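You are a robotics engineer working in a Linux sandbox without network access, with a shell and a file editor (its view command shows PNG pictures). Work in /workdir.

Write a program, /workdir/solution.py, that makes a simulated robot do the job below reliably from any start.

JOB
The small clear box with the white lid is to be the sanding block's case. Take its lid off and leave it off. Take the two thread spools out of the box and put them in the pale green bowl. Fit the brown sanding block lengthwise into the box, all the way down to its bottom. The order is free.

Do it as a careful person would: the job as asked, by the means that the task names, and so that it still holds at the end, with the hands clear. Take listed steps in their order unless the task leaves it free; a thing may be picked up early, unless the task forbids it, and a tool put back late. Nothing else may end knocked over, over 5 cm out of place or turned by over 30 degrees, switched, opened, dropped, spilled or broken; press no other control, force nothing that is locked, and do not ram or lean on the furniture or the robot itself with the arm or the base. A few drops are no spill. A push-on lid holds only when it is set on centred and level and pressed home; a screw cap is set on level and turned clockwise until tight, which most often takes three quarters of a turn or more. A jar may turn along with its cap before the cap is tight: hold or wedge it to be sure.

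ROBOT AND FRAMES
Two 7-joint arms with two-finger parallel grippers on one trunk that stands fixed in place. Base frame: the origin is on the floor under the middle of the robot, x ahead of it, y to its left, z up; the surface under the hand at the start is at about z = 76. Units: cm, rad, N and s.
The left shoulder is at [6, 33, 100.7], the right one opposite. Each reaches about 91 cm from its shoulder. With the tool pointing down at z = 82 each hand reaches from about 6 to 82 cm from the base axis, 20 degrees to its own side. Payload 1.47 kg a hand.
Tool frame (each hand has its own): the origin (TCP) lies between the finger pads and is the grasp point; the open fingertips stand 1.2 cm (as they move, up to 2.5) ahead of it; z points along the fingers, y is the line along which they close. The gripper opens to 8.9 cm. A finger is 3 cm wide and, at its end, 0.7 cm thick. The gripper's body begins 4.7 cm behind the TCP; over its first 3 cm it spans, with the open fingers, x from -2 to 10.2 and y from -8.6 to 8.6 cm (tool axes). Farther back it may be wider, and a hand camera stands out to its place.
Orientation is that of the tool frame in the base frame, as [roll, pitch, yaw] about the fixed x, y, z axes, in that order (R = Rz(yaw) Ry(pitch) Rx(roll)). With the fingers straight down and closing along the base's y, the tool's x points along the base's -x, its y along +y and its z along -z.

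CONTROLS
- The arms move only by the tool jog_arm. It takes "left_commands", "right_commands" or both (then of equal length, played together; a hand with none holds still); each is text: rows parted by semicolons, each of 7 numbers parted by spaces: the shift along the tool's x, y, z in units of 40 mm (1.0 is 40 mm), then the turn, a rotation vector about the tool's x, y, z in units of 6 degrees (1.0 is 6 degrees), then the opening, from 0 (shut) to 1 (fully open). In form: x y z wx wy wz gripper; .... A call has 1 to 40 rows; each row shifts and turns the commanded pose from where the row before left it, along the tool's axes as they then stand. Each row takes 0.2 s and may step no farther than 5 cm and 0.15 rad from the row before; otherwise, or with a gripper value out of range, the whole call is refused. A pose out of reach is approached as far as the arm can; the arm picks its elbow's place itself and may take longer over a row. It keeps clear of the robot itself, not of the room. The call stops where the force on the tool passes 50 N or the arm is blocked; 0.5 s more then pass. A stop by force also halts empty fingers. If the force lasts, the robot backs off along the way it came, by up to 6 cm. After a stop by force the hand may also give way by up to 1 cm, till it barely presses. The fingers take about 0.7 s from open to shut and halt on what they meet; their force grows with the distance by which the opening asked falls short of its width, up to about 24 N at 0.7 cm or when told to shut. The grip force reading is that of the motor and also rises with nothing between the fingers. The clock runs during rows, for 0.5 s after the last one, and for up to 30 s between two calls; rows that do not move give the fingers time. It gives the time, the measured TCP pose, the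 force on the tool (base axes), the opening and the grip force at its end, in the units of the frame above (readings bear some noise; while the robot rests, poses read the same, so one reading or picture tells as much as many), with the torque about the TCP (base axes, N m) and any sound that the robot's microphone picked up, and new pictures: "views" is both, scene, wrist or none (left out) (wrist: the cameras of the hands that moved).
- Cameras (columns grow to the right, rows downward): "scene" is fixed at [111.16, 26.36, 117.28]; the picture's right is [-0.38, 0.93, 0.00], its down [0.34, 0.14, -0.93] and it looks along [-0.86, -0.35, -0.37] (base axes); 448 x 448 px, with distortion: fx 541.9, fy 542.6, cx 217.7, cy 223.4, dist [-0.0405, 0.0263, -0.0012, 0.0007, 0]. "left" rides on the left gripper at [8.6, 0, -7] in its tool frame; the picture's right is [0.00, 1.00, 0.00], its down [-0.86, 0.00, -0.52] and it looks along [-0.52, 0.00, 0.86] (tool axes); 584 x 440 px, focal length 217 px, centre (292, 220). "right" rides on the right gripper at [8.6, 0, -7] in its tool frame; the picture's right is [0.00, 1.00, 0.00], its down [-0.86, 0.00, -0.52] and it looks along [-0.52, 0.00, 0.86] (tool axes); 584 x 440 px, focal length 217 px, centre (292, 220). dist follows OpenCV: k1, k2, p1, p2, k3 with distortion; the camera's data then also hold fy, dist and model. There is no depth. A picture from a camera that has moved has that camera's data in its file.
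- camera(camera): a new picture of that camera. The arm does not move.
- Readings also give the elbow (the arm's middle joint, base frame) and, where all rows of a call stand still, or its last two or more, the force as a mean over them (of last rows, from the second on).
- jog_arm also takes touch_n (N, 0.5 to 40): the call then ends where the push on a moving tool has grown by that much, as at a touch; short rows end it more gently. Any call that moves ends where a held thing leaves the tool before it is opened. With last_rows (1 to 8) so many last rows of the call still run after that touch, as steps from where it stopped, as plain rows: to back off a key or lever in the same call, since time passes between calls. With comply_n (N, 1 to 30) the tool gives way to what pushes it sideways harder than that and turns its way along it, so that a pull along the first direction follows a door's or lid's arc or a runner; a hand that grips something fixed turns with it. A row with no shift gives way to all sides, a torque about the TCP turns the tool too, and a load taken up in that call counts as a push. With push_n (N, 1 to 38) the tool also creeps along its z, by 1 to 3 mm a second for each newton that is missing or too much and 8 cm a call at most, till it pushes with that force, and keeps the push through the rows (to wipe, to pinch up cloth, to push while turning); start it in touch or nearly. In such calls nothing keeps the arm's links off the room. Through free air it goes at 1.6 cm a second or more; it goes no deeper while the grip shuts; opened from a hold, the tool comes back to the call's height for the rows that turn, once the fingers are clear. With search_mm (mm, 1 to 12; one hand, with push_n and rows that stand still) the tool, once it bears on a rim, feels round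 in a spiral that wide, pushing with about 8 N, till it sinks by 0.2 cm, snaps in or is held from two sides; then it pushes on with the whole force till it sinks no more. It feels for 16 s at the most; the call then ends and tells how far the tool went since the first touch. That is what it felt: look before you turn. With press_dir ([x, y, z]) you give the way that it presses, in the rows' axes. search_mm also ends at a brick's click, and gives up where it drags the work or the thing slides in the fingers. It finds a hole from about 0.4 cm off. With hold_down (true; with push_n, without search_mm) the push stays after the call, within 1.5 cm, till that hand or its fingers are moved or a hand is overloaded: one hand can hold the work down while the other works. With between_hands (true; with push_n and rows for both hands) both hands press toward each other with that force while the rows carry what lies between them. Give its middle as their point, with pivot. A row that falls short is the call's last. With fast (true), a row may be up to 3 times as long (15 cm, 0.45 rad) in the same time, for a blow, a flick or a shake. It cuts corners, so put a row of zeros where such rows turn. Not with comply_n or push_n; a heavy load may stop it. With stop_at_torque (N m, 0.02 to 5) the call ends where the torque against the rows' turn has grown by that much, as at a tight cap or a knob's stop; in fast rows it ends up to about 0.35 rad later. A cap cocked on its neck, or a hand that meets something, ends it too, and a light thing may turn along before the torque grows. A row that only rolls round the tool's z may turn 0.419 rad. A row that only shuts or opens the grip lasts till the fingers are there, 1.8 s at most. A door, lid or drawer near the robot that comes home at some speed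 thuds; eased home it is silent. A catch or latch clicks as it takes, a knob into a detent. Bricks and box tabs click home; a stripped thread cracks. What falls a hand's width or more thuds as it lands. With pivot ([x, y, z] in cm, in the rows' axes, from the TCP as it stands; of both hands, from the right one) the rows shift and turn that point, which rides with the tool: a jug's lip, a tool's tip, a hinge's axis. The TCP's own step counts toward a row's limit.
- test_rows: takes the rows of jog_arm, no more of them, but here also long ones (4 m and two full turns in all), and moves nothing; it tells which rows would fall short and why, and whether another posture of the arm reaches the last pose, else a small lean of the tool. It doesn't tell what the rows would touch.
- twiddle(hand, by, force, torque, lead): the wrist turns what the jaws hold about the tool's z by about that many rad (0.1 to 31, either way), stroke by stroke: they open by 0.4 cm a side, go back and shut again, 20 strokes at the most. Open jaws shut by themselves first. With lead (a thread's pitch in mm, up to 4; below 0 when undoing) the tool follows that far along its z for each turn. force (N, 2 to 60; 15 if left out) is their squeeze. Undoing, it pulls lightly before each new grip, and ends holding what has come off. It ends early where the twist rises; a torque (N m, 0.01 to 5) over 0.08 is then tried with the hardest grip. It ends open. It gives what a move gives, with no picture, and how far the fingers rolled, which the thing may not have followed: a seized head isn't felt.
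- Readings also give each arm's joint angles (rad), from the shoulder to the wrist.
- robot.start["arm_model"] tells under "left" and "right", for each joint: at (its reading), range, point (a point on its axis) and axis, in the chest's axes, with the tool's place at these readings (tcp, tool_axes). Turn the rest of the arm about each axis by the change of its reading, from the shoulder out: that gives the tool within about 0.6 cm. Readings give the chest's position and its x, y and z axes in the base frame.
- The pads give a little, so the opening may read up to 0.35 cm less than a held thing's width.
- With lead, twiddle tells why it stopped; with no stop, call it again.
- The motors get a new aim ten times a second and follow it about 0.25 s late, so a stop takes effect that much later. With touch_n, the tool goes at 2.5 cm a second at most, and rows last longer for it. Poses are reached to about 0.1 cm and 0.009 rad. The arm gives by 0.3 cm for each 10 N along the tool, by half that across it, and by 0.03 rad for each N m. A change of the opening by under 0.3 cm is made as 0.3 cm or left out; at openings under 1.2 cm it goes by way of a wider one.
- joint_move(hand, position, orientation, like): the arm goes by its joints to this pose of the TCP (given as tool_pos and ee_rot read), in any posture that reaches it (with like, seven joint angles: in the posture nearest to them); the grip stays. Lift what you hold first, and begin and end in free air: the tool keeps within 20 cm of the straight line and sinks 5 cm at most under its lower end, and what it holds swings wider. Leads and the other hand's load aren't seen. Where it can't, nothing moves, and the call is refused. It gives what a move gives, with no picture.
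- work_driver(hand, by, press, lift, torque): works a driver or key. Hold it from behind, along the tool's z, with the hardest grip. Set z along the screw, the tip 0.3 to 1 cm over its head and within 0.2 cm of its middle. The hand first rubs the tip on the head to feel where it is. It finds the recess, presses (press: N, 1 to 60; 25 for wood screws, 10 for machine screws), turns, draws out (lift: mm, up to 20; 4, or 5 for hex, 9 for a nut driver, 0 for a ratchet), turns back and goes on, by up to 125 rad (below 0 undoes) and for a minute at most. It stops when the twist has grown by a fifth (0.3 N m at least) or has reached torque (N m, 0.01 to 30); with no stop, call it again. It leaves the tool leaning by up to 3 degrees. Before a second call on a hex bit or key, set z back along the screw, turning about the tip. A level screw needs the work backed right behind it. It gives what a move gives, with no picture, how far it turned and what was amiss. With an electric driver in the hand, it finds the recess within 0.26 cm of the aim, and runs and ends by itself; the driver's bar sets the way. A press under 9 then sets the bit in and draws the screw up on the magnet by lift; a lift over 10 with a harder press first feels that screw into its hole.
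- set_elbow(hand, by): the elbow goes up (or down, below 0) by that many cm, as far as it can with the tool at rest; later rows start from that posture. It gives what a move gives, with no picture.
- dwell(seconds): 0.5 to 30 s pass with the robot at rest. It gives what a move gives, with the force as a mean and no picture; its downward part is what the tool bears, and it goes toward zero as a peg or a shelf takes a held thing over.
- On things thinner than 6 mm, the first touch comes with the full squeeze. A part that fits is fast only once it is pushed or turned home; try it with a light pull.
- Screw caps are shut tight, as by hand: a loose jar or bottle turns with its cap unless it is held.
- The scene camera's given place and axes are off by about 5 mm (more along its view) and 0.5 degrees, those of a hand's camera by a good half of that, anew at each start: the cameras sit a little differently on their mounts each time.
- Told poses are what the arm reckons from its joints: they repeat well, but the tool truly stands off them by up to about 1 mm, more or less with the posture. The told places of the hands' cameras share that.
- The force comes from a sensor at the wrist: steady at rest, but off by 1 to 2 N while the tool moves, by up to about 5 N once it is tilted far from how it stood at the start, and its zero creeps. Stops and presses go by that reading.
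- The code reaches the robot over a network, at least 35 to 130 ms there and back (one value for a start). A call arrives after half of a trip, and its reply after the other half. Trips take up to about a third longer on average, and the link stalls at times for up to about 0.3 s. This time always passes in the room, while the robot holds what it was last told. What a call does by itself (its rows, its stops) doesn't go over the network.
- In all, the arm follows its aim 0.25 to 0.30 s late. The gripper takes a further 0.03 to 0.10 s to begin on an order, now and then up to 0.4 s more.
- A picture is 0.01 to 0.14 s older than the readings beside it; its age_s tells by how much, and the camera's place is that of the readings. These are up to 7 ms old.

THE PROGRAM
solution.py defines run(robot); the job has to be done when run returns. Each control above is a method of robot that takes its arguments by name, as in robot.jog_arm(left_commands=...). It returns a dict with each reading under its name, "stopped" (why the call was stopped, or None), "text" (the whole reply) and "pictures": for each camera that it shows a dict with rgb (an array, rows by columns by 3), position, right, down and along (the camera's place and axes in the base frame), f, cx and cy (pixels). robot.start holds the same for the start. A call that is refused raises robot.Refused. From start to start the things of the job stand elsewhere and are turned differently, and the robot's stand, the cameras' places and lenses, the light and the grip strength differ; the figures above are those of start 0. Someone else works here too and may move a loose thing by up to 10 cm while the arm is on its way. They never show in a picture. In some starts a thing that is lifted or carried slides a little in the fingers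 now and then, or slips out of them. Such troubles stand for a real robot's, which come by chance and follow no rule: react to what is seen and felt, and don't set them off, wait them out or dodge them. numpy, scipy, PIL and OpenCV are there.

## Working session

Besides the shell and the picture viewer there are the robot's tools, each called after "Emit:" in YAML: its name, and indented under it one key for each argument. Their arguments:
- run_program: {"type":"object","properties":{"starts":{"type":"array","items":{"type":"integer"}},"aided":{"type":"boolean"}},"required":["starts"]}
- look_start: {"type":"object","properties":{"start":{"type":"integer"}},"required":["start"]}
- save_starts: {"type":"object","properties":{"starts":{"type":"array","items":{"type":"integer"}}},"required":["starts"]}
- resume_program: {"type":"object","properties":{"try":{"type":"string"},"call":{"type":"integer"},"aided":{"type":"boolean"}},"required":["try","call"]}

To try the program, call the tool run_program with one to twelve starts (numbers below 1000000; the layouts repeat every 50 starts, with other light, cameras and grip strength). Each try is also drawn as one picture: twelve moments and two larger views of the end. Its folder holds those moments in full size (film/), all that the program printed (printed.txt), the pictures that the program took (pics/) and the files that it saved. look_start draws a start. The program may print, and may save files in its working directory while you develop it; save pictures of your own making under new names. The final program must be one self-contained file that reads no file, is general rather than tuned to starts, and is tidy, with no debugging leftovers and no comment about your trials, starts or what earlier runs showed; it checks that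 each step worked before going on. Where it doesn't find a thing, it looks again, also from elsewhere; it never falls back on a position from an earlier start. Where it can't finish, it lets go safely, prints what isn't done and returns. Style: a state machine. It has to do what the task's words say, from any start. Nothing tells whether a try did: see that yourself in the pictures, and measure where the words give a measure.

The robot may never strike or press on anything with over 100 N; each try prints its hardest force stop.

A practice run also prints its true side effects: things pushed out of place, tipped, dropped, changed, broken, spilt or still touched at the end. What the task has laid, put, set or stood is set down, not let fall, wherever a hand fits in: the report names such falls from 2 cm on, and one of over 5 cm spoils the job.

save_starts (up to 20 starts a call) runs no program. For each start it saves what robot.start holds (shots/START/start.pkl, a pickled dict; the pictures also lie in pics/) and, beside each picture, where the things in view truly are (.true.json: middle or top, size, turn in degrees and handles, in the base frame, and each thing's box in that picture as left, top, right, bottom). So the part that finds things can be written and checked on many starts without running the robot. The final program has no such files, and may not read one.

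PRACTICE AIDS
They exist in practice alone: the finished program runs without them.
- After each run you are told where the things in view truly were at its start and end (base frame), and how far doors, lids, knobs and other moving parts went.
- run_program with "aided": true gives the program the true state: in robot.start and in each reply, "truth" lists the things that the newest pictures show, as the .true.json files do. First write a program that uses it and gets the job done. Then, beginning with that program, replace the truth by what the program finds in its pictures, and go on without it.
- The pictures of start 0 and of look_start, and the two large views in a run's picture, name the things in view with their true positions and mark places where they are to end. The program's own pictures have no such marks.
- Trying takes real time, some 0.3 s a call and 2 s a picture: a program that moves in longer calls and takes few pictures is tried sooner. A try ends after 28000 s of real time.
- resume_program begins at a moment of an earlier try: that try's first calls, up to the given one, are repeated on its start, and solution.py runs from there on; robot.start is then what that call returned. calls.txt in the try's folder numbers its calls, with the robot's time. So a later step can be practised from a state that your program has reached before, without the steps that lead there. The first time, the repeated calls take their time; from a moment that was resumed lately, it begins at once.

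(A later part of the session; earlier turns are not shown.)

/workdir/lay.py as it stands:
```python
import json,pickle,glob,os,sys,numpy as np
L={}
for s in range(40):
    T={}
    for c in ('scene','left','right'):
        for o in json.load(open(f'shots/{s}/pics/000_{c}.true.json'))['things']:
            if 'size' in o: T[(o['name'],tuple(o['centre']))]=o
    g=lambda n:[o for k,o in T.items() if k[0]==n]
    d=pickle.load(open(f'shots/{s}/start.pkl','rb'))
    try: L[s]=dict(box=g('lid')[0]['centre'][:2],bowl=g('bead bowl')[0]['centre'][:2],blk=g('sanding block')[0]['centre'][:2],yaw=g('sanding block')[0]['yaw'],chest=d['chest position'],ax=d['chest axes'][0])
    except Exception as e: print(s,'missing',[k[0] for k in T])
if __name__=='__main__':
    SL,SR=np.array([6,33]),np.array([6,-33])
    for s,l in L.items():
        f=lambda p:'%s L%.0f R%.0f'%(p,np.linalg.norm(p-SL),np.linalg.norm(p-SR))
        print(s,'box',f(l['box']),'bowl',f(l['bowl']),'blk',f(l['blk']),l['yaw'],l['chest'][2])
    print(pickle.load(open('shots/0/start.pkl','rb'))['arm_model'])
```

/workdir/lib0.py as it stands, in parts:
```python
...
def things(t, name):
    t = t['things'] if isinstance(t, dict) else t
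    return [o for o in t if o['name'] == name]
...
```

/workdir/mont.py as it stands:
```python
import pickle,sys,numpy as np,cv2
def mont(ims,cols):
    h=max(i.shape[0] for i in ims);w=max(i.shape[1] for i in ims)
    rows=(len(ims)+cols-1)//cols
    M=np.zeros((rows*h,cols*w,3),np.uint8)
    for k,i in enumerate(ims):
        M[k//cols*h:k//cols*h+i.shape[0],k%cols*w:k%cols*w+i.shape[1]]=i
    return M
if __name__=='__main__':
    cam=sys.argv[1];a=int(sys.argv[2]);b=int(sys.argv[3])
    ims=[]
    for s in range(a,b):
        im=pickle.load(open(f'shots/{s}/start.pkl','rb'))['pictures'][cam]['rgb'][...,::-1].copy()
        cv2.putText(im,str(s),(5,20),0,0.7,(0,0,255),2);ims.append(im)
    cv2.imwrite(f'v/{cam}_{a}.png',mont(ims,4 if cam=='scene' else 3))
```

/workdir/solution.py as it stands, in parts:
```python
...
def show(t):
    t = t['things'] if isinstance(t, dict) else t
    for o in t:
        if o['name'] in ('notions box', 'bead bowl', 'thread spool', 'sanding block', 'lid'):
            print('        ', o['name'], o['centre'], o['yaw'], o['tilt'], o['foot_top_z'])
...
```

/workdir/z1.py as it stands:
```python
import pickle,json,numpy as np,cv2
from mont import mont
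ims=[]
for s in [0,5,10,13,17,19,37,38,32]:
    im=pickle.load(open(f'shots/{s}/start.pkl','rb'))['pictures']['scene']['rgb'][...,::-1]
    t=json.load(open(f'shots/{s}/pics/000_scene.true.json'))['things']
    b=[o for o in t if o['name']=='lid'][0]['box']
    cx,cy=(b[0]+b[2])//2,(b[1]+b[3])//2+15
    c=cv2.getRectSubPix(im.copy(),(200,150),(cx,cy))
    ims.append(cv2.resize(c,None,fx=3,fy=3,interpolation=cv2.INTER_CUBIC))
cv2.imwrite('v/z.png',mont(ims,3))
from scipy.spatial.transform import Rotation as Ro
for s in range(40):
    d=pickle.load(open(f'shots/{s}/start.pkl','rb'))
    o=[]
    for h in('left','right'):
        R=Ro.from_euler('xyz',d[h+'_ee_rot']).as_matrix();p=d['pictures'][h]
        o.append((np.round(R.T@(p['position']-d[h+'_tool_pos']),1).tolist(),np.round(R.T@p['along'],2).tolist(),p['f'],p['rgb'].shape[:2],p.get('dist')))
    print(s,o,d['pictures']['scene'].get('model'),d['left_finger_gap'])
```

```bash
cd /workdir; mkdir -p old; mv e[0-9]*.py z1.py lib0.py old/; cat > p1_geom.py <<'EOF'
"""Make the clear box the sanding block's case.

A state machine pulls the lid off the box and lays it aside, puts the two thread spools
in the bowl and fits the block into the box. Things are found by fitting their outlines
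to the pictures of the hand cameras. Lengths are in cm, angles in degrees, forces in N.
"""
import math
from dataclasses import dataclass, replace
from enum import Enum, auto
from functools import cached_property, lru_cache
from itertools import product

import cv2
import numpy as np
from scipy.spatial.transform import Rotation

# The things. An outline is a rounded rectangle: half length, half width, corner radius.
TABLE = 76.0
BOTTOM = TABLE + 0.4
BOX_RIM = (8.1, 4.5, 2.9)
BOX_MOUTH = (6.95, 3.75, 2.3)
BOX_HEIGHT = 6.1
LID_RIM = (8.4, 4.9, 3.1)
LID_ON_BOX = TABLE + 6.8
LID_ON_TABLE = TABLE + 2.7
BOWL_RADIUS = 5.9
BOWL_FOOT = 3.3
BOWL_HEIGHT = 5.1
BLOCK_HALF = np.array([5.5, 3.1, 1.5])
SPOOL_RADIUS = 1.4
SPOOL_HALF = 2.15
THREADS = ('yellow', 'green')

# The robot. A hand's frame has x toward its camera and z from the fingers to the wrist.
SIDES = {'left': 1, 'right': -1}
TOOL_AXES = np.diag([1.0, -1.0, -1.0])
WIDE_OPEN = 8.88
FINGER_HALF = 1.5
TRAVEL_HEIGHT = TABLE + 13.0


class Setback(Exception):
    """A step did not have the effect that it should have."""


# ---------------------------------------------------------------------------- geometry

def wrap(angle, period=360.0):
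    return (angle + period / 2) % period - period / 2


@dataclass(frozen=True, eq=False)
class Pose:
    """A place with a turn about the vertical, a rise of the x axis and a sideways roll."""
    pos: np.ndarray
    yaw: float = 0.0
    lean: float = 0.0
    side: float = 0.0

    @staticmethod
    def at(x, y, z, yaw=0.0, lean=0.0, side=0.0):
        return Pose(np.array([x, y, z], float), yaw, lean, side)

    @staticmethod
    def of(pos, turn):
        yaw, side, pitch = Rotation.from_matrix(turn).as_euler('ZXY', degrees=True)
        return Pose(np.array(pos, float), yaw, -pitch, side)

    @cached_property
    def turn(self):
        (cy, sy), (cs, ss), (cl, sl) = [(math.cos(a), math.sin(a)) for a in
                                        map(math.radians, (self.yaw, self.side, self.lean))]
        return (np.array([[cy, -sy, 0], [sy, cy, 0], [0, 0, 1]])
                @ np.array([[cl, 0, -sl], [-ss * sl, cs, -ss * cl], [cs * sl, ss, cs * cl]]))

    def world(self, points):
        return np.asarray(points) @ self.turn.T + self.pos

    def local(self, points):
        return (np.asarray(points) - self.pos) @ self.turn

    def __mul__(self, other):
        return Pose.of(self.world(other.pos), self.turn @ other.turn)

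    def inverse(self):
        return Pose.of(self.local([0, 0, 0]), self.turn.T)

    def shifted(self, shift):
        return replace(self, pos=self.pos + shift)

    def raised(self, height):
        return self.shifted([0, 0, height])

    def at_height(self, z):
        return self.raised(z - self.pos[2])

    def apart(self, other):
        """Distance over the table."""
        return math.hypot(*(self.pos - other.pos)[:2])


def outline_distance(xy, outline):
    """Distance of points from an outline, negative inside it."""
    length, width, radius = outline
    q = np.abs(xy) - [length - radius, width - radius]
    return np.linalg.norm(np.maximum(q, 0), axis=-1) + np.minimum(q.max(axis=-1), 0) - radius


def fingertip(gap):
    """How far the fingertips stand ahead of the grasp point."""
    return float(np.interp(gap, [0, 1.3, 2.7, 4.5, 6.2, 7.1, 8.0, WIDE_OPEN],
                           [2.45, 2.53, 2.51, 2.35, 2.06, 1.87, 1.58, 1.21]))


@lru_cache(maxsize=None)
def hand_points(gap):
    """Points on the fingers, the palm and the camera of a hand, in the hand's frame."""
    heights = np.arange(0, 8.1, 0.5)
    thickness = np.interp(heights, [0, 1.8, 3.8, 6, 8], [0.7, 1.3, 1.5, 3.3, 4.2])
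    fingers = [(x, sign * (gap / 2 + part * t), h - fingertip(gap))
               for h, t in zip(heights, thickness)
               for x, sign, part in product((-FINGER_HALF, 0, FINGER_HALF), (-1, 1), (0, 0.5, 1))]
    palm = [*product((-2, 2), range(-4, 5, 2), [4.7]),
            *product((-4, 4), range(-6, 7, 2), (8, 11)),
            *product([-6], (-2, 0, 2), (11, 14, 17))]
    camera = [*product((7, 10.2), (-1.5, 1.5), [5.5])]
    return np.array(fingers + palm + camera)


def spare_reach(name, pose):
    """How much farther the arm could stretch at this pose of its hand."""
    offset = pose.pos - [6.0, 33.0 * SIDES[name], 100.7]
    if abs(wrap(pose.yaw - math.degrees(math.atan2(offset[1], offset[0])))) > 135:
        return -math.inf
    wrist = offset @ pose.turn + [0, 0, 24.7]
    return 63.5 - math.hypot(math.hypot(wrist[0], wrist[1]) - 7.6, wrist[2])


def heading(name, pose):
    """Direction from an arm's shoulder to a pose."""
    return math.degrees(math.atan2(pose.pos[1] - 33.0 * SIDES[name], pose.pos[0] - 6.0))


EOF
cat > p3_arm.py <<'EOF'
# ------------------------------------------------------------------------------- hands

class Link:
    """The robot, with its newest readings."""

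    def __init__(self, robot):
        self.robot = robot
        self.readings = robot.start

    def jog(self, **arguments):
        try:
            self.readings = self.robot.jog_arm(**arguments)
        except self.robot.Refused as refusal:
            raise Setback(f'a move was refused: {refusal}') from refusal
        return self.readings['stopped']


class Hand:
    """One arm with its gripper and its camera."""

    def __init__(self, link, name):
        self.link = link
        self.name = name
        self.opening = WIDE_OPEN
        self.held_width = None
        self.camera_error = np.zeros(3)
        self.home = Pose.at(40, 50 * SIDES[name], 104)

    def reading(self, what):
        return self.link.readings[f'{self.name}_{what}']

    @property
    def pose(self):
        """The hand's pose, its yaw counted the way that the wrist is wound."""
        turn = Rotation.from_euler('xyz', self.reading('ee_rot')).as_matrix() @ TOOL_AXES
        pose = Pose.of(self.reading('tool_pos'), turn)
        wound = SIDES[self.name] * math.degrees(self.reading('joint angles')[6])
        return replace(pose, yaw=wound + wrap(pose.yaw - wound))

    @property
    def gap(self):
        return self.reading('finger_gap')

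    def rows(self, goal, step):
        start = self.pose
        first = np.array([start.yaw, start.lean, start.side])
        swing = np.array([wrap(goal.yaw), goal.lean, goal.side]) - first
        shift = goal.pos - start.pos
        count = max(1, math.ceil(np.linalg.norm(shift) / step),
                    math.ceil(np.linalg.norm(swing) / 7.0))
        path = [Pose(start.pos + t * shift, *(first + t * swing))
                for t in np.linspace(0, 1, count + 1)]
        rows = []
        for a, b in zip(path, path[1:]):
            turn = Rotation.from_matrix(a.turn.T @ b.turn).as_rotvec(degrees=True)
            rows.append([*(TOOL_AXES @ a.local(b.pos) / 4), *(TOOL_AXES @ turn / 6)])
        return rows

    def jog(self, rows, **options):
        grip = min(1.0, self.opening / WIDE_OPEN)
        text = '; '.join(' '.join(f'{value:.5f}' for value in (*row, grip)) for row in rows)
        stopped = self.link.jog(**{f'{self.name}_commands': text}, **options)
        if self.held_width is not None and self.gap < 0.4 * self.held_width:
            self.held_width = None
            raise Setback(f'the {self.name} hand lost what it held')
        return stopped

    def go(self, goal, step=3.5, touch=None):
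        """Move in a straight line, step cm a row. Tell whether a touch ended the move."""
        options = {} if touch is None else {'touch_n': touch}
        for _ in range(4):
            rows = self.rows(goal, step)
            stopped = self.jog(rows[:40], **options)
            if stopped and 'left the tool' not in stopped:
                if touch is None:
                    raise Setback(f'the {self.name} hand met something')
                return True
            if not stopped and len(rows) <= 40:
                break
        if np.linalg.norm(self.pose.pos - goal.pos) > 1.0:
            raise Setback(f'the {self.name} hand fell short of its goal')
        return False

    def travel(self, goal, height=TRAVEL_HEIGHT):
        """Go to a pose over the top of the things on the table."""
        if self.pose.apart(goal) < 2 and abs(self.pose.yaw - goal.yaw) < 15:
            self.go(goal)
            return
        if self.pose.pos[2] < height - 0.5:
            self.go(self.pose.at_height(height), step=2)
        self.go(goal.at_height(max(height, goal.pos[2])))
        if goal.pos[2] < height:
            self.go(goal, step=2)

    def lower(self, goal, beyond=1.0, touch=3.0):
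        """Sink until a touch. Give the height over the goal there, or None for no touch."""
        above = goal.raised(1.2)
        touched = self.pose.pos[2] > above.pos[2] and self.go(above, step=0.5, touch=touch + 1)
        if touched or self.go(goal.raised(-beyond), step=0.15, touch=touch):
            return self.pose.pos[2] - goal.pos[2]
        return None

    def open(self, gap=WIDE_OPEN):
        self.held_width = None
        if gap != self.opening:
            self.opening = gap
            self.jog([[0] * 6] * 3)

    def grip(self, least, most):
        """Shut the fingers on something between two widths."""
        self.open(0.0)
        if not least <= self.gap <= most:
            raise Setback(f'the {self.name} fingers stopped at {self.gap:.1f} cm')
        self.held_width = self.gap

    def release(self, margin=1.0):
        self.open(min(WIDE_OPEN, self.gap + margin))

    def look(self):
        picture = self.link.robot.camera(camera=self.name)['pictures'][self.name]
        return View(picture, self.pose, self.gap, self.camera_error)


EOF
```

```text
(no output)
```

```bash
cd /workdir; cat > p4_plan.py <<'EOF'
# ---------------------------------------------------------------------------- planning

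@dataclass(frozen=True)
class Grasp:
    hand: str
    pose: Pose
    width: float
    opening: float
    direct: bool  # whether the same hand can take the thing on to its goal
    cost: float


def clearance(things, points, but=None):
    """Least distance of the points from the known things, negative inside of them."""
    least = math.inf
    for name, pose in things.items():
        if name == but:
            continue
        local = pose.local(points)
        xy, z = local[:, :2], local[:, 2]
        if name == 'box':
            depth = BOX_HEIGHT - z
            gaps = [outline_distance(xy, BOX_RIM) + 0.15 * np.maximum(depth - 0.5, 0),
                    -outline_distance(xy, BOX_MOUTH) - 0.08 * np.maximum(depth, 0), -depth]
        elif name == 'bowl':
            wall = np.interp(z, [0, BOWL_HEIGHT], [BOWL_FOOT, BOWL_RADIUS])
            gaps = [np.abs(np.hypot(*xy.T) - wall) - 0.2, z - BOWL_HEIGHT]
        elif name == 'lid':
            gaps = [outline_distance(xy, LID_RIM), z]
        elif name == 'block':
            gaps = (np.abs(local) - BLOCK_HALF).T
        else:
            gaps = [np.hypot(*xy.T) - SPOOL_RADIUS, np.abs(z) - SPOOL_HALF]
        least = min(least, np.max(gaps, axis=0).min())
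    return least


def tips_at(tips, width):
    """The hand's pose that has the fingertips, this far apart, at the given pose."""
    return tips.shifted(tips.turn[:, 2] * fingertip(width))


def strain(name, pose):
    """A cost that grows as the arm nears the end of its reach."""
    spare = spare_reach(name, pose)
    return math.inf if spare < 0 else 0.5 * max(0.0, 3 - spare)


def easiest(names, poses):
    """The hand and the pose that are reached best, with a liking for the earlier ones."""
    options = list(product(names, poses))
    costs = [strain(*option) + 0.2 * rank for rank, option in enumerate(options)]
    return options[int(np.argmin(costs))] if min(costs) < math.inf else None


def best_grasp(things, name, options, onward):
    """Choose among options (pose, width, opening, cost); onward tells the cost of going on."""
    grasps = []
    for pose, width, opening, cost in options:
        pose = replace(pose, yaw=wrap(pose.yaw))
        hands = [hand for hand in SIDES if strain(hand, pose) < math.inf]
        if not hands:
            continue
        room = clearance(things, pose.world(hand_points(opening)), but=name)
        cost += 4 * max(0.0, 1 - room) + 25 * max(0.0, -room) + (pose.yaw / 90) ** 2
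        for hand in hands if room > -0.8 else []:
            further = onward(hand, pose)
            total = cost + strain(hand, pose) + min(further, 15)
            grasps.append(Grasp(hand, pose, width, opening, further < math.inf, total))
    if not grasps:
        raise Setback(f'no hand can get at the {label(name)}')
    return min(grasps, key=lambda grasp: grasp.cost)


def label(name):
    return f'{name} spool' if name in THREADS else name


def spool_grasp(things, name):
    spool = things[name]
    options = []
    if spool.lean == 0:
        for turn, lean in product(range(-90, 90, 15), (0, 10, 20)):
            tips = Pose(spool.pos, things['box'].yaw + turn, lean)
            options.append((tips_at(tips, 2 * SPOOL_RADIUS), 2 * SPOOL_RADIUS, 4.1, lean / 20))
    else:
        for turn, lean, play in product(range(0, 360, 90), (0, -15, 15, 30), (1.6, 0.8)):
            width = 2 * (SPOOL_HALF if turn % 180 else SPOOL_RADIUS)
            dip = FINGER_HALF * abs(math.sin(math.radians(lean)))
            tips = Pose(spool.pos, spool.yaw + turn, lean).raised(0.35 + dip - SPOOL_RADIUS)
            cost = abs(lean) / 15 + 0.5 * width - 3 * play
            options.append((tips_at(tips, width), width, width + play, cost))

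    def onward(hand, pose):
        goal = bowl_pose(hand, things['bowl'].pos, pose.inverse() * spool, pose.lean)
        return math.inf if goal is None else strain(hand, goal) + (goal.lean - pose.lean) / 10

    return best_grasp(things, name, options, onward)


def spool_depth(spool):
    """How far a spool's lowest point is under its middle."""
    upright = min(1.0, abs(spool.turn[2, 2]))
    return SPOOL_HALF * upright + SPOOL_RADIUS * math.sqrt(1 - upright ** 2)


def bowl_pose(hand, spot, held, lean):
    """The hand's pose that stands a held spool on a spot of the bowl's bottom, or None."""
    poses = []
    for more in (0, 8, 16):
        pose = Pose.at(0, 0, 0, heading(hand, Pose(spot)), lean + more)
        spool = pose * held
        poses.append(pose.shifted([*spot[:2], BOTTOM + spool_depth(spool)] - spool.pos))
    choice = easiest([hand], poses)
    return choice and choice[1]


def block_grasp(things, name):
    block = things[name]
    width = 2 * BLOCK_HALF[1]
    options = []
    for turn, along, lean, side, opening in product((0, 180), (-3.7, 0, 3.7), (-15, 0, 15, 30, 45),
                                                    (0, -10, 10, -20, 20), (7.8, 7.1)):
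        dip = (FINGER_HALF * abs(math.sin(math.radians(lean)))
               + opening / 2 * abs(math.sin(math.radians(side))))
        height = max(1.1, 0.45 + dip)
        if height < 2.1:
            tips = Pose.at(0, 0, 0, turn) * Pose.at(along, 0, height - BLOCK_HALF[2], 0, lean, side)
            cost = abs(side) / 3 + (lean / 45) ** 2 - 2 * opening
            options.append((block * tips_at(tips, width), width, opening, cost))

    def onward(hand, pose):
        held = held_block(pose, block)
        if abs(held.side) > 5 or abs(held.local([0, 0, -fingertip(width)])[0]) < 2:
            return math.inf
        fit = plan_fit(things['box'], held)
        return strain(hand, fit.hand) + 2 * fit.short + (fit.hand.lean / 30) ** 2

    return best_grasp(things, name, options, onward)


def held_block(hand, block):
    """The block's pose in a hand's frame, its x axis toward the camera's side."""
    held = hand.inverse() * block
    return held if abs(held.yaw) < 90 else held * Pose.at(0, 0, 0, 180)


@dataclass(frozen=True)
class Fit:
    hand: Pose    # where the hand lets go
    way: int      # toward which end of the box the block slopes down
    short: float  # how far the block's low end then is over the bottom
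    spare: float  # how much deeper the fingers may go before they wedge in the box


def plan_fit(box, held):
    """Slope the block so that its free end is on the bottom and the fingers over the rim."""
    reach = fingertip(2 * BLOCK_HALF[1])
    tips = held.local([[-FINGER_HALF, 0, -reach], [FINGER_HALF, 0, -reach]])
    way = -1 if tips[:, 0].mean() > 0 else 1
    corner = BLOCK_HALF * [way, 0, -1]
    for slope in range(24, 37):
        block = Pose.at(0, 0, 0, box.yaw, -way * slope)
        foot = 5.7 - 2 * BLOCK_HALF[2] * math.sin(math.radians(slope))
        block = block.shifted(box.world([way * foot, 0, BOTTOM - TABLE]) - block.world(corner))
        spare = block.world(tips)[:, 2].min() - (TABLE + BOX_HEIGHT)
        if spare > 0.25:
            break
    short = max(0.0, -spare)
    return Fit((block * held.inverse()).raised(short), way, short, spare + short)


def free_spot(things, name, overview, half, wish, hands):
    """The place nearest to a wish where the table is bare for a thing and the hands reach."""
    patch = np.array(list(product(*(np.linspace(-h, h, int(2 * h) + 1) for h in half), [0])))
    spots = [Pose.at(x, y, TABLE) for x, y in product(range(36, 74, 2), range(-56, 44, 2))]
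    for spot in sorted(spots, key=wish.apart):
        points = spot.world(patch)
        if (all(spare_reach(hand, spot.raised(5)) > 1 for hand in hands)
                and overview.is_bare(points)
                and min(clearance(things, points + [0, 0, z], but=name) for z in (1, 4.8)) > 1):
            return spot
    raise Setback(f'there is no free place for the {label(name)}')


EOF
cat > p5_job.py <<'EOF'
# ----------------------------------------------------------------------- state machine

class State(Enum):
    PREPARE = auto()
    SURVEY = auto()
    CHECK_LID = auto()
    HOLD_BOX = auto()
    PULL_LID = auto()
    PARK_LID = auto()
    CHECK_SPOOLS = auto()
    PICK_SPOOL = auto()
    PUT_SPOOL = auto()
    CHECK_BLOCK = auto()
    PICK_BLOCK = auto()
    FIT_BLOCK = auto()
    SEAT_BLOCK = auto()
    SET_ASIDE = auto()
    RECOVER = auto()
    DONE = auto()


class Job:
    """Each state is the method of its name: it does one step and gives the next state."""
    MOST_SETBACKS = 14
    MOST_STEPS = 150
    GOALS = {State.CHECK_LID: 'the lid off the box',
             State.CHECK_SPOOLS: 'both spools in the bowl',
             State.CHECK_BLOCK: 'the block down in the box'}

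    def __init__(self, robot):
        link = Link(robot)
        self.hands = {name: Hand(link, name) for name in SIDES}
        self.hand = self.hands['left']  # the hand at work
        self.things = {}                # the newest pose of each thing that has been seen
        self.overview = None            # the newest view of the whole table
        self.target = None              # name of the thing in work
        self.grasp = None
        self.held = None                # pose of the held thing in the hand's frame
        self.low_end = 1
        self.seated = False
        self.open_goals = set(self.GOALS)

    def run(self):
        state, setbacks = State.PREPARE, 0
        for _ in range(self.MOST_STEPS):
            try:
                state = self.step(state)
            except Setback as setback:
                print(f'{state.name}: {setback}')
                state, setbacks = State.RECOVER, setbacks + 1
            if state is State.DONE or setbacks > self.MOST_SETBACKS:
                break
        self.finish()

    def step(self, state):
        return getattr(self, state.name.lower())()

    def finish(self):
        for hand in self.hands_in_order():
            try:
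                self.let_go(hand)
                hand.travel(hand.home)
            except Setback as setback:
                print(f'While clearing the hands: {setback}')
        left = [text for goal, text in self.GOALS.items() if goal in self.open_goals]
        print('Not done: ' + '; '.join(left) if left else 'Done: ' + '; '.join(self.GOALS.values()))

    # Helpers of the states.

    def hands_in_order(self):
        """The hands, the higher one first."""
        return sorted(self.hands.values(), key=lambda hand: -hand.pose.pos[2])

    def use(self, name):
        """Put a hand to work, with the other one out of its way."""
        for hand in self.hands.values():
            if hand.name != name and hand.pose.apart(hand.home) > 2:
                hand.travel(hand.home)
        self.hand = self.hands[name]
        return self.hand

    def let_go(self, hand):
        """Set down what a hand holds and bring the hand up into free air."""
        level = hand.pose.lean > 60
        if hand.held_width is not None and not level:
            hand.go(hand.pose.at_height(TABLE + 2), step=0.3, touch=3)
        if hand.opening == 0:
            hand.release()
        if level and hand.pose.pos[2] < TABLE + 8:
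            hand.go(hand.pose.shifted(Pose.at(0, 0, 0, hand.pose.yaw).world([-6, 0, 1])), step=1)
        if hand.pose.pos[2] < TRAVEL_HEIGHT:
            hand.go(hand.pose.at_height(TRAVEL_HEIGHT), step=1.5)

    def view_of(self, place, aside=0.0, height=20.0):
        """Look down on a place with the hand at work, or else with the other one."""
        names = sorted(SIDES, key=lambda name: name != self.hand.name)
        for back, name in product((11, 17, 23), names):
            pose = Pose.at(place.pos[0] - back, place.pos[1] + aside, TABLE + height, lean=22)
            if spare_reach(name, pose) > 1:
                hand = self.use(name)
                hand.travel(pose)
                return hand.look()
        raise Setback('a place is too far away to look at')

    def find(self, name):
        """Find a thing near its last place, looking from several sides. Give that view."""
        for aside, height in ((0, 20), (7, 26), (-7, 26)):
            view = self.view_of(self.things[name], aside, height)
            if self.update(name, view):
                return view
        raise Setback(f'the {label(name)} is not where it was')

    def update(self, name, view):
        """Note where a view shows a thing. Tell whether it does."""
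        seen = locate(view, name, self.things)
        if seen is not None:
            self.things[name] = seen
        return seen is not None

    def confirm(self, name, view):
        """Note where a view shows a thing that it must show. Tell whether the thing stayed."""
        before = self.things[name]
        if not self.update(name, view):
            raise Setback(f'the {label(name)} is not where it was')
        now = self.things[name]
        return (now.apart(before) < 1.0 and abs(wrap(now.yaw - before.yaw, 180)) < 8
                and abs(now.lean - before.lean) < 45)

    def in_bowl(self, name):
        return name in self.things and self.things[name].apart(self.things['bowl']) < 4.4

    def pick(self, plan):
        """Take the target, following it if it moves while the hand comes near."""
        name = self.target
        for _ in range(5):
            grasp = plan(self.things, name)
            on_thing = self.things[name].inverse() * grasp.pose
            hand = self.use(grasp.hand)
            hand.opening = grasp.opening
            hover = max(TABLE + 10.5, grasp.pose.pos[2] + 4)
            hand.travel(grasp.pose.at_height(hover))
            if not self.confirm(name, hand.look()):
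                continue
            goal = self.things[name] * on_thing
            hand.go(goal.at_height(hover))
            touched = hand.go(goal, step=0.5, touch=4) and hand.pose.pos[2] > goal.pos[2] + 0.6
            if self.confirm(name, hand.look()) and not touched:
                hand.grip(grasp.width - 0.6, grasp.width + 0.7)
                self.grasp = replace(grasp, pose=hand.pose)
                self.held = hand.pose.inverse() * self.things[name]
                return
            hand.go(hand.pose.at_height(hover), step=1.5)
        raise Setback(f'the hand does not get round the {label(name)}')

    # The states.

    def prepare(self):
        """Turn the cameras outward, away from the robot."""
        for hand in self.hands.values():
            hand.go(hand.home)
        return State.SURVEY

    def survey(self):
        """Find the box, the bowl and the block from high up."""
        missing = {'box', 'bowl', 'block'}
        for name, x, y in (('left', 37, 6), ('left', 48, 20), ('right', 46, -12), ('left', 32, 25)):
            hand = self.use(name)
            hand.opening = WIDE_OPEN
            hand.travel(Pose.at(x, y, TABLE + 34, lean=30))
            view = hand.look()
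            if len(missing) == 3:
                self.overview = view
            lid = find_lid(view, LID_ON_BOX) if 'box' in missing else None
            if lid is not None:
                self.things['box'] = lid.at_height(TABLE)
                missing.remove('box')
            missing -= {thing for thing in sorted(missing, reverse=True) if self.update(thing, view)}
            if not missing:
                return State.CHECK_LID
        raise Setback('not found: ' + ', '.join(sorted(missing)))

    def check_lid(self):
        self.open_goals.add(State.CHECK_LID)
        view = self.view_of(self.things['box'])
        lid = find_lid(view, LID_ON_BOX, near=self.things['box'])
        if lid is not None:
            self.things['box'] = lid.at_height(TABLE)
            return State.HOLD_BOX
        if not self.update('box', view):
            view = self.find('box')
        for name in ('lid', *THREADS):
            if not self.in_bowl(name):
                self.update(name, view)
        self.open_goals.remove(State.CHECK_LID)
        return State.CHECK_SPOOLS

    def hold_box(self):
        """The left hand takes the box's near end under the lid, while the right one watches."""
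        left, right = self.hands['left'], self.use('right')
        hold = Pose.at(-5.9, 0, 2.6, lean=68)

        def watch():
            lid = find_lid(right.look(), LID_ON_BOX, near=self.things['box'])
            if lid is None:
                raise Setback('the box is not where it was')
            moved = lid.apart(self.things['box'])
            self.things['lid'], self.things['box'] = lid, lid.at_height(TABLE)
            return moved

        right.travel(self.things['box'] * Pose.at(-2.5, -4.2, 22))
        watch()
        left.opening = WIDE_OPEN
        for _ in range(4):
            left.travel(self.things['box'] * hold.shifted([-7, 0, 7]))
            if watch() < 1:
                left.go(self.things['box'] * hold.shifted([-5.5, 0, 0.6]), step=0.5, touch=5)
                if watch() < 1:
                    break
        else:
            raise Setback('the box does not stay in its place')
        left.go(self.things['box'] * hold.shifted([-4, 0, 0]), step=0.5, touch=4)
        left.go(self.things['box'] * hold, step=0.5, touch=4)
        left.grip(7.2, 8.4)
        watch()
        if (self.things['box'] * hold).apart(left.pose) > 1.5:
            raise Setback('the box is not well between the fingers')
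        return State.PULL_LID

    def pull_lid(self):
        """Pinch the raised rim of the lid and pull the lid up off the held box."""
        left, right = self.hands['left'], self.hands['right']
        right.opening = 3.0
        pinch = tips_at(self.things['lid'] * Pose.at(-2.5, 0.7 - LID_RIM[1], -0.35), right.opening)
        right.go(pinch.raised(2.5), step=2)
        height = right.lower(pinch)
        if height is None or height > 1.2:
            raise Setback('the fingers do not come down on the lid')
        right.grip(0.7, 1.8)
        box_width = left.gap
        right.go(right.pose.raised(1.5), step=0.15)
        right.go(right.pose.raised(2), step=0.7)
        if abs(left.gap - box_width) > 0.4:
            raise Setback('the box came up with its lid')
        return State.PARK_LID

    def park_lid(self):
        left, right = self.hands['left'], self.hands['right']
        lid = self.things['lid']
        wish = self.things['box'].shifted([0, -19, 0])
        spot = free_spot(self.things, 'lid', self.overview, (10, 7), wish, ['right'])
        shift = spot.at_height(LID_ON_TABLE).pos - lid.pos
        goal = right.pose.shifted(shift).raised(-3.5)
        right.go(goal.at_height(right.pose.pos[2]), step=2.5)
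        if right.lower(goal, beyond=1.5) is None:
            raise Setback('the lid does not meet the table')
        self.things['lid'] = lid.shifted(shift)
        right.release(1.6)
        self.let_go(right)
        self.let_go(left)
        self.use('left')
        return State.CHECK_LID

    def check_spools(self):
        self.open_goals.add(State.CHECK_SPOOLS)
        view = self.find('bowl')
        for name in THREADS:
            if not self.update(name, view) and self.in_bowl(name):
                del self.things[name]
        bowl, box = self.things['bowl'], self.things['box']
        places = [(bowl, 8), (box, 0), (bowl, -8), (box, 12), (box, -12),
                  *((Pose.at(x, y, TABLE), 0) for y in (15, 45, -15, -45) for x in (45, 72))]
        for place, aside in places:
            lost = [name for name in THREADS if name not in self.things]
            if lost:
                view = self.view_of(place, aside)
                for name in lost:
                    self.update(name, view)
        out = [name for name in THREADS if name in self.things and not self.in_bowl(name)]
        if out:
            self.target = out[0]
            return State.PICK_SPOOL
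        if all(self.in_bowl(name) for name in THREADS):
            self.open_goals.remove(State.CHECK_SPOOLS)
        return State.CHECK_BLOCK

    def pick_spool(self):
        self.pick(spool_grasp)
        spool = self.things.pop(self.target)
        rise = TABLE + BOX_HEIGHT + 1.5 + spool_depth(spool) - spool.pos[2]
        self.hand.go(self.hand.pose.raised(rise), step=1.5)
        return State.PUT_SPOOL if self.grasp.direct else State.SET_ASIDE

    def put_spool(self):
        hand = self.hand
        height = hand.pose.pos[2]
        other = THREADS[1 - THREADS.index(self.target)]

        def goal():
            bowl = self.things['bowl']
            ahead = Pose(bowl.pos, heading(hand.name, bowl))
            spots = [ahead.world([along, 0, 0]) for along in (-1.7, 1.7)]
            if self.in_bowl(other):
                spots.sort(key=lambda spot: -Pose(spot).apart(self.things[other]))
            return bowl_pose(hand.name, spots[0], self.held, self.grasp.pose.lean)

        for _ in range(4):
            if goal() is None:
                break
            hand.go(goal().at_height(height))
            view = hand.look()
            before = self.things['bowl']
            if not self.update('bowl', view):
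                self.find('bowl')
            if self.things['bowl'].apart(before) > 1.5 or goal() is None:
                continue
            self.update(other, view)
            aim = goal()
            hand.go(aim.at_height(height))
            hand.lower(aim, beyond=1.2)
            self.things[self.target] = hand.pose * self.held
            if self.update('bowl', hand.look()) and self.in_bowl(self.target):
                hand.release(0.9)
                self.let_go(hand)
                return State.CHECK_SPOOLS
            del self.things[self.target]
            hand.go(hand.pose.at_height(height), step=1.5)
        return State.SET_ASIDE

    def check_block(self):
        self.open_goals.add(State.CHECK_BLOCK)
        view = self.find('block')
        block = self.things['block']
        if block.apart(self.things['box']) < 12 and not self.update('box', view):
            self.find('box')
        inside = self.things['box'].inverse() * block
        if (abs(inside.pos[0]) > 3 or abs(inside.pos[1]) > 1.5
                or abs(wrap(inside.yaw, 180)) > 12):
            self.target, self.seated = 'block', False
            return State.PICK_BLOCK
        if not self.seated:
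            return State.SEAT_BLOCK
        self.open_goals.remove(State.CHECK_BLOCK)
        return State.DONE

    def pick_block(self):
        self.pick(block_grasp)
        block = self.things['block']
        self.held = held_block(self.hand.pose, block)
        rise = TABLE + BOX_HEIGHT + 1.5 + BLOCK_HALF[2] - block.pos[2]
        self.hand.go(self.hand.pose.raised(max(2.0, rise)), step=1.5)
        return State.FIT_BLOCK if self.grasp.direct else State.SET_ASIDE

    def fit_block(self):
        """Lower the block's free end to the bottom of the box and let the other end follow."""
        hand = self.hand

        def look():
            view = hand.look()
            seen = find_held_block(view, hand.pose, self.held)
            if seen is not None:
                self.held = seen
            before = self.things['box']
            return (self.update('box', view) and seen is not None
                    and self.things['box'].apart(before) < 1)

        def hover(fit, aside=0.0):
            shift = self.things['box'].turn @ [-0.5 * fit.way, aside, 0]
            return fit.hand.shifted(shift).raised(BOX_HEIGHT + 1 - fit.short)

        for _ in range(4):
            aside = math.copysign(9, self.things['box'].local(hand.pose.pos)[1])
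            for offset in (aside, 0.0):
                fit = plan_fit(self.things['box'], self.held)
                if fit.short > 2.5 or spare_reach(hand.name, fit.hand) < -1:
                    return State.SET_ASIDE
                hand.go(hover(fit, offset))
                steady = look()
            if not steady:
                continue
            fit = plan_fit(self.things['box'], self.held)
            above = hover(fit)
            hand.go(above)
            if hand.go(above.at_height(fit.hand.pos[2] + 0.8), step=0.4, touch=4):
                hand.go(above, step=1)
                continue
            hand.go(fit.hand.raised(0.8), step=0.3, touch=4)
            hand.lower(fit.hand, beyond=fit.spare)
            self.things['block'], self.low_end = hand.pose * self.held, fit.way
            hand.release()
            self.let_go(hand)
            return State.CHECK_BLOCK
        return State.SET_ASIDE

    def seat_block(self):
        """Press both ends of the block down, and feel by their heights that it is on the bottom."""
        box = self.things['box']
        tops = {}
        for end, force in ((self.low_end, 8), (-self.low_end, 18), (self.low_end, 8)):
            spot = box.world([3.2 * end, 0, BOTTOM - TABLE + 2 * BLOCK_HALF[2]])
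            poses = [tips_at(Pose(spot, box.yaw, lean), 0) for lean in (0, 15, 30)]
            choice = easiest(sorted(SIDES, key=lambda name: name != self.hand.name), poses)
            if choice is None:
                raise Setback('no hand reaches into the box')
            hand, pose = self.use(choice[0]), choice[1]
            hand.open(0.0)
            hand.travel(pose.raised(6.5), height=pose.pos[2] + 6.5)
            hand.go(pose.raised(2), step=0.4, touch=4)
            if not hand.go(pose.raised(-1.2), step=0.12, touch=force):
                raise Setback('the fingers do not feel the block in the box')
            tips = hand.pose.world([[x, 0, -fingertip(0)] for x in (-FINGER_HALF, FINGER_HALF)])
            tops[end] = box.local(tips)
            hand.go(pose.raised(6.5), step=1.5)
        print('TOPS', tops)
        self.seated = True
        return State.CHECK_LID

    def set_aside(self):
        """Set the held thing down where both hands can take it anew."""
        hand, name = self.hand, self.target
        half = (7.5, 6.5) if name == 'block' else (4, 4)
        spot = free_spot(self.things, name, self.overview, half, hand.pose, SIDES)
        carry = replace(self.grasp.pose, yaw=0.0)
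        goal = carry.shifted((spot.pos - (carry * self.held).pos) * [1, 1, 0])
        thing = goal * self.held
        depth = BLOCK_HALF[2] if name == 'block' else spool_depth(thing)
        goal = goal.raised(TABLE + depth - thing.pos[2])
        hand.go(goal.raised(BOX_HEIGHT + 1.5))
        if hand.lower(goal, beyond=1.5) is None:
            raise Setback(f'the {label(name)} does not meet the table')
        self.things[name] = hand.pose * self.held
        hand.release(1.3)
        self.let_go(hand)
        self.find(name)
        return State.CHECK_BLOCK if name == 'block' else State.CHECK_SPOOLS

    def recover(self):
        for hand in self.hands_in_order():
            self.let_go(hand)
        return State.SURVEY


def run(robot):
    Job(robot).run()
EOF
cat > p2_stub.py <<'EOF'
class View:
    def __init__(self, picture, pose, gap, err): self.picture = picture
    def is_bare(self, points):
        b = DEV['box0']
        return points[:, 0].min() > b[0]-19 and points[:, 0].max() < b[0]+11
EOF
cat > dev.py <<'EOF'


# ======================= development only
import pickle, time, traceback
np.set_printoptions(precision=2, suppress=True, linewidth=200)
DEV = dict(state='', n=0, log=[], truth=None)
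NAMES = {'notions box': 'box', 'lid': 'lid', 'bead bowl': 'bowl', 'sanding block': 'block', 'thread spool': 'spool'}
def _things(t): return (t['things'] if isinstance(t, dict) else t) or []
def _look(self):
    r = self.link.robot.camera(camera=self.name)
    picture = r['pictures'][self.name]
    truth = [o for o in _things(r.get('truth')) if o['name'] in NAMES]
    p = self.pose
    rec = dict(picture={k: v for k, v in picture.items() if k != 'rgb'}, png=cv2.imencode('.png', picture['rgb'])[1], truth=truth, hand=self.name, pose=[*p.pos, p.yaw, p.lean, p.side], gap=self.gap, state=DEV['state'], held=self.held_width, err=self.camera_error.copy(), clock=self.link.readings['clock'],
               things={k: [*v.pos, v.yaw, v.lean, v.side] for k, v in DEV['job'].things.items()})
    pickle.dump(rec, open('look%03d.pkl' % DEV['n'], 'wb')); DEV['n'] += 1
    view = View(picture, self.pose, self.gap, self.camera_error)
    view.truth = truth
    return view
Hand.look = _look
_step = Job.step
def _stepped(self, state):
    DEV['state'], DEV['job'] = state.name, self
    g = self.grasp
    note('%s %.0fs n%d' % (state.name, self.hand.link.readings['clock'], DEV['n']), *( [g.hand, g.pose.pos, round(g.pose.yaw), round(g.pose.lean), round(g.pose.side), g.opening, round(g.cost, 1)] if state.name in ('PUT_SPOOL', 'FIT_BLOCK', 'SET_ASIDE') else []))
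    if state.name == 'SET_ASIDE': print('aside', self.target, 'direct' if g.direct else 'planned')
    if state.name == 'RECOVER':
        print('   at look', DEV['n'], 'clock', self.hand.link.readings['clock'])
    return _step(self, state)
Job.step = _stepped
def note(*a):
    with open('trace.txt', 'a') as f: print(*a, file=f)
_jog = Link.jog
def _jogged(self, **a):
    s = _jog(self, **a)
    h = 'left' if 'left_commands' in a else 'right'
    L = self.readings; p = DEV['job'].hands[h].pose
    extra = {k: str(v)[:70] for k, v in L.items() if not k.startswith(('left_', 'right_', 'chest', 'left joints', 'right joints', 'stopped in')) and k not in ('text', 'pictures', 'truth', 'clock', 'arm_model') and v}
    note('   %6.1f %s' % (L['clock'], h[0]), p.pos, '%.0f %.0f %.0f' % (p.yaw, p.lean, p.side), 'F', L[h+'_ft_force'], 'gap', L[h+'_finger_gap'], a.get('touch_n', ''), extra or '')
    return s
Link.jog = _jogged
_run = run
def run(robot):
    t = [o for o in _things(robot.start.get('truth')) if o['name'] == 'lid']
    if t: DEV['box0'] = t[0]['centre']
    t0 = time.process_time()
    _run(robot)
    print('looks', DEV['n'], 'cpu %.0f' % (time.process_time()-t0))
EOF
cat > dev_truth.py <<'EOF'

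Job.MOST_SETBACKS = 5
def _get(view, n): return [o for o in view.truth if NAMES[o['name']] == n]
def find_lid(view, top, near=None):
    for o in _get(view, 'lid'):
        if abs(o['foot_top_z'][1]-top) < 2: return Pose.at(*o['centre'][:2], top, wrap(o['yaw'], 180))
def find_held_block(view, hand, held): return held
def locate(view, name, things):
    if name == 'lid': return find_lid(view, LID_ON_TABLE)
    if name in THREADS:
        S = _get(view, 'spool')
        P = [Pose.at(*o['centre'], 0, 0) if o['tilt'] < 45 or o['tilt'] > 135 else Pose.at(*o['centre'], o['yaw'], 90) for o in S]
        for o in S:
            if o['tilt'] > 45: note('lying', o)
        if len(P) == 2: return P[THREADS.index(name)]
        other = things.get(THREADS[1-THREADS.index(name)])
        if P and (other is None or other.apart(P[0]) > 2): return P[0]
        return None
    for o in _get(view, name):
        if name == 'block':
            y0 = things['block'].yaw if 'block' in things else 0
            return Pose.at(*o['centre'], y0+wrap(o['yaw']-y0, 180))
        return Pose.at(*o['centre'][:2], TABLE, wrap(o['yaw'], 180) if name == 'box' else 0)
EOF
cat p1_geom.py p2_stub.py p3_arm.py p4_plan.py p5_job.py dev.py dev_truth.py > solution.py
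cat > tplan.py <<'EOF'
import time
from solution import *
from lay import L
for s,l in L.items():
    T=dict(box=Pose.at(*l['box'],76),bowl=Pose.at(*l['bowl'],76),block=Pose.at(*l['blk'],77.5,l['yaw']),lid=Pose.at(l['box'][0],l['box'][1]-19,78.7))
    T['yellow']=Pose.at(l['box'][0]-3,l['box'][1],78.55);T['green']=Pose.at(l['box'][0]+3,l['box'][1],78.55)
    out=[]
    for n,f in (('yellow',spool_grasp),('green',spool_grasp),('block',block_grasp)):
        t=time.time();g=f(T,n);p=g.pose
        o='%s y%.0f l%.0f s%.0f o%.1f %s c%.1f room%.1f'%(g.hand[0],p.yaw,p.lean,p.side,g.opening,'' if g.direct else 'RELAY',g.cost,clearance(T,p.world(hand_points(g.opening)),n))
        if n=='block':
            F=plan_fit(T['box'],held_block(p,T['block']));o+=' way%d lean%.0f short%.1f reach%.1f/%.1f t%.2f'%(F.way,F.hand.lean,F.short,spare_reach(g.hand,p),spare_reach(g.hand,F.hand),time.time()-t)
        else: del T[n]
        out.append(o)
    print(s,' | '.join(out[1:]))
EOF
python tplan.py
```

```text
0 r y0 l0 s0 o4.1  c3.1 room0.2 | l y77 l30 s0 o7.8  c-14.4 room2.5 way1 lean-4 short0.0 reach3.5/3.8 t0.21
1 l y0 l0 s0 o4.1  c3.1 room0.2 | l y23 l30 s-0 o7.8  c-15.1 room1.2 way1 lean-4 short0.0 reach24.3/7.5 t0.23
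2 r y0 l0 s0 o4.1  c3.1 room0.2 | l y-22 l-15 s0 o7.8  c-14.9 room8.9 way-1 lean21 short0.0 reach4.9/4.5 t0.12
3 l y0 l0 s0 o4.1  c3.1 room0.2 | l y-50 l30 s0 o7.8  c-14.8 room7.2 way1 lean-4 short0.0 reach20.2/7.5 t0.19
4 r y0 l10 s0 o4.1  c4.6 room0.2 | l y75 l-15 s0 o7.8  c-14.2 room2.2 way-1 lean21 short0.0 reach2.7/4.5 t0.17
5 l y0 l0 s0 o4.1  c3.1 room0.2 | l y75 l30 s0 o7.8  c-14.4 room1.8 way1 lean-4 short0.0 reach13.6/6.8 t0.23
6 r y0 l0 s0 o4.1  c3.1 room0.2 | l y-2 l30 s0 o7.8  c-15.1 room2.8 way1 lean-4 short0.0 reach20.0/3.8 t0.15
7 r y0 l0 s0 o4.1  c3.1 room0.2 | l y-85 l30 s0 o7.8  c-14.2 room10.8 way1 lean-4 short0.0 reach9.2/4.0 t0.19
8 r y0 l0 s0 o4.1  c3.1 room0.2 | l y-70 l45 s0 o7.8  c-13.8 room4.4 way1 lean12 short0.0 reach8.3/5.7 t0.07
9 l y0 l10 s0 o4.1  c4.7 room0.2 | r y4 l30 s0 o7.8  c-14.8 room0.9 way1 lean-4 short0.0 reach19.2/9.8 t0.09
10 r y0 l0 s0 o4.1  c3.1 room0.2 | l y-32 l30 s0 o7.8  c-14.6 room0.9 way1 lean-4 short0.0 reach21.2/3.8 t0.08
11 l y0 l0 s0 o4.1  c3.1 room0.2 | l y39 l-15 s0 o7.8  c-14.8 room3.6 way-1 lean21 short0.0 reach10.1/11.7 t0.14
12 l y0 l10 s0 o4.1  c3.7 room0.2 | l y-76 l30 s0 o7.8  c-14.4 room2.1 way1 lean-4 short0.0 reach15.8/3.8 t0.13
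13 l y0 l0 s0 o4.1  c3.1 room0.2 | r y80 l30 s0 o7.8  c-14.1 room1.8 way1 lean-4 short0.0 reach2.5/12.2 t0.15
14 l y0 l10 s0 o4.1  c4.7 room0.2 | r y-9 l30 s0 o7.8  c-15.1 room5.8 way1 lean-4 short0.0 reach5.4/9.8 t0.14
15 l y0 l10 s0 o4.1  c4.5 room0.2 | r y64 l30 s0 o7.8  c-14.6 room1.3 way1 lean-4 short0.0 reach32.2/16.2 t0.25
16 r y0 l0 s0 o4.1  c3.1 room0.2 | l y-89 l30 s0 o7.8  c-14.2 room3.6 way1 lean-4 short0.0 reach12.8/4.0 t0.24
17 l y0 l0 s0 o4.1  c3.1 room0.2 | l y73 l30 s0 o7.8  c-14.5 room5.0 way1 lean-4 short0.0 reach9.1/6.8 t0.21
18 r y0 l0 s0 o4.1  c3.1 room0.2 | l y12 l30 s0 o7.8  c-15.1 room3.0 way1 lean-4 short0.0 reach19.5/4.0 t0.14
19 l y0 l0 s0 o4.1  c3.1 room0.2 | r y61 l15 s0 o7.8  c-14.5 room1.5 way1 lean-21 short0.0 reach14.2/11.4 t0.22
20 r y0 l0 s0 o4.1  c3.1 room0.2 | l y-81 l30 s0 o7.8  c-14.3 room5.3 way1 lean-4 short0.0 reach6.5/4.0 t0.19
21 l y0 l10 s0 o4.1  c3.7 room0.2 | l y-93 l30 s0 o7.8  c-13.8 room8.7 way1 lean-4 short0.0 reach2.5/3.8 t0.13
22 r y0 l0 s0 o4.1  c3.1 room0.2 | r y12 l15 s0 o7.8  c-15.0 room2.1 way1 lean-21 short0.0 reach5.4/8.4 t0.09
23 r y0 l0 s0 o4.1  c3.1 room0.2 | r y85 l45 s0 o7.1  c3.2 room-0.4 way1 lean12 short0.0 reach0.8/16.7 t0.05
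24 l y0 l10 s0 o4.1  c3.7 room0.2 | l y-8 l45 s0 o7.8  c-14.4 room1.0 way1 lean12 short0.0 reach27.1/9.3 t0.11
25 r y0 l10 s0 o4.1  c3.7 room0.2 | r y12 l30 s0 o7.8  c-15.1 room6.0 way1 lean-4 short0.0 reach10.9/16.2 t0.09
26 l y0 l0 s0 o4.1  c3.1 room0.2 | l y-46 l30 s0 o7.8  c-14.9 room2.8 way1 lean-4 short0.0 reach25.5/7.5 t0.10
27 l y0 l10 s0 o4.1  c3.7 room0.2 | r y72 l15 s0 o7.8  c-14.4 room1.2 way1 lean-21 short0.0 reach9.1/6.8 t0.15
28 r y0 l10 s0 o4.1  c5.3 room0.2 | r y25 l30 s0 o7.8  c-14.1 room0.8 way1 lean-4 short0.0 reach8.6/8.0 t0.06
29 l y0 l10 s0 o4.1  c3.7 room0.2 | r y-31 l15 s0 o7.8  c-14.9 room1.3 way1 lean-21 short0.0 reach6.2/6.8 t0.13
30 r y0 l0 s0 o4.1  c3.1 room0.2 | r y6 l30 s0 o7.8  c-15.1 room5.4 way1 lean-4 short0.0 reach9.5/17.6 t0.07
31 r y0 l10 s0 o4.1  c4.5 room0.2 | l y66 l-15 s0 o7.8  c-12.4 room9.0 way-1 lean21 short0.0 reach0.8/1.1 t0.11
32 r y0 l0 s0 o4.1  c3.1 room0.2 | l y82 l30 s-0 o7.8  c-14.3 room2.1 way1 lean-4 short0.0 reach3.1/3.8 t0.14
33 l y0 l0 s0 o4.1  c3.1 room0.2 | l y-63 l30 s0 o7.8  c-14.6 room6.5 way1 lean-4 short0.0 reach18.2/6.8 t0.09
34 l y0 l0 s0 o4.1  c3.1 room0.2 | l y-78 l30 s0 o7.8  c-14.4 room3.0 way1 lean-4 short0.0 reach13.3/10.7 t0.11
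35 r y0 l0 s0 o4.1  c3.1 room0.2 | r y83 l30 s0 o7.8  c-14.2 room1.2 way1 lean-4 short0.0 reach2.8/9.8 t0.10
36 r y0 l0 s0 o4.1  c3.1 room0.2 | l y-39 l30 s0 o7.8  c-14.9 room3.2 way1 lean-4 short0.0 reach32.1/4.0 t0.18
37 l y0 l10 s0 o4.1  c3.7 room0.2 | l y72 l30 s0 o7.8  c-14.5 room3.8 way1 lean-4 short0.0 reach20.7/3.8 t0.13
38 l y0 l10 s0 o4.1  c4.7 room0.2 | r y-42 l30 s0 o7.8  c-14.9 room7.5 way1 lean-4 short0.0 reach6.8/9.8 t0.18
39 r y0 l10 s0 o4.1  c3.7 room0.2 | l y-15 l45 s0 o7.8  c-13.2 room0.7 way1 lean12 short0.0 reach17.8/5.7 t0.07
```

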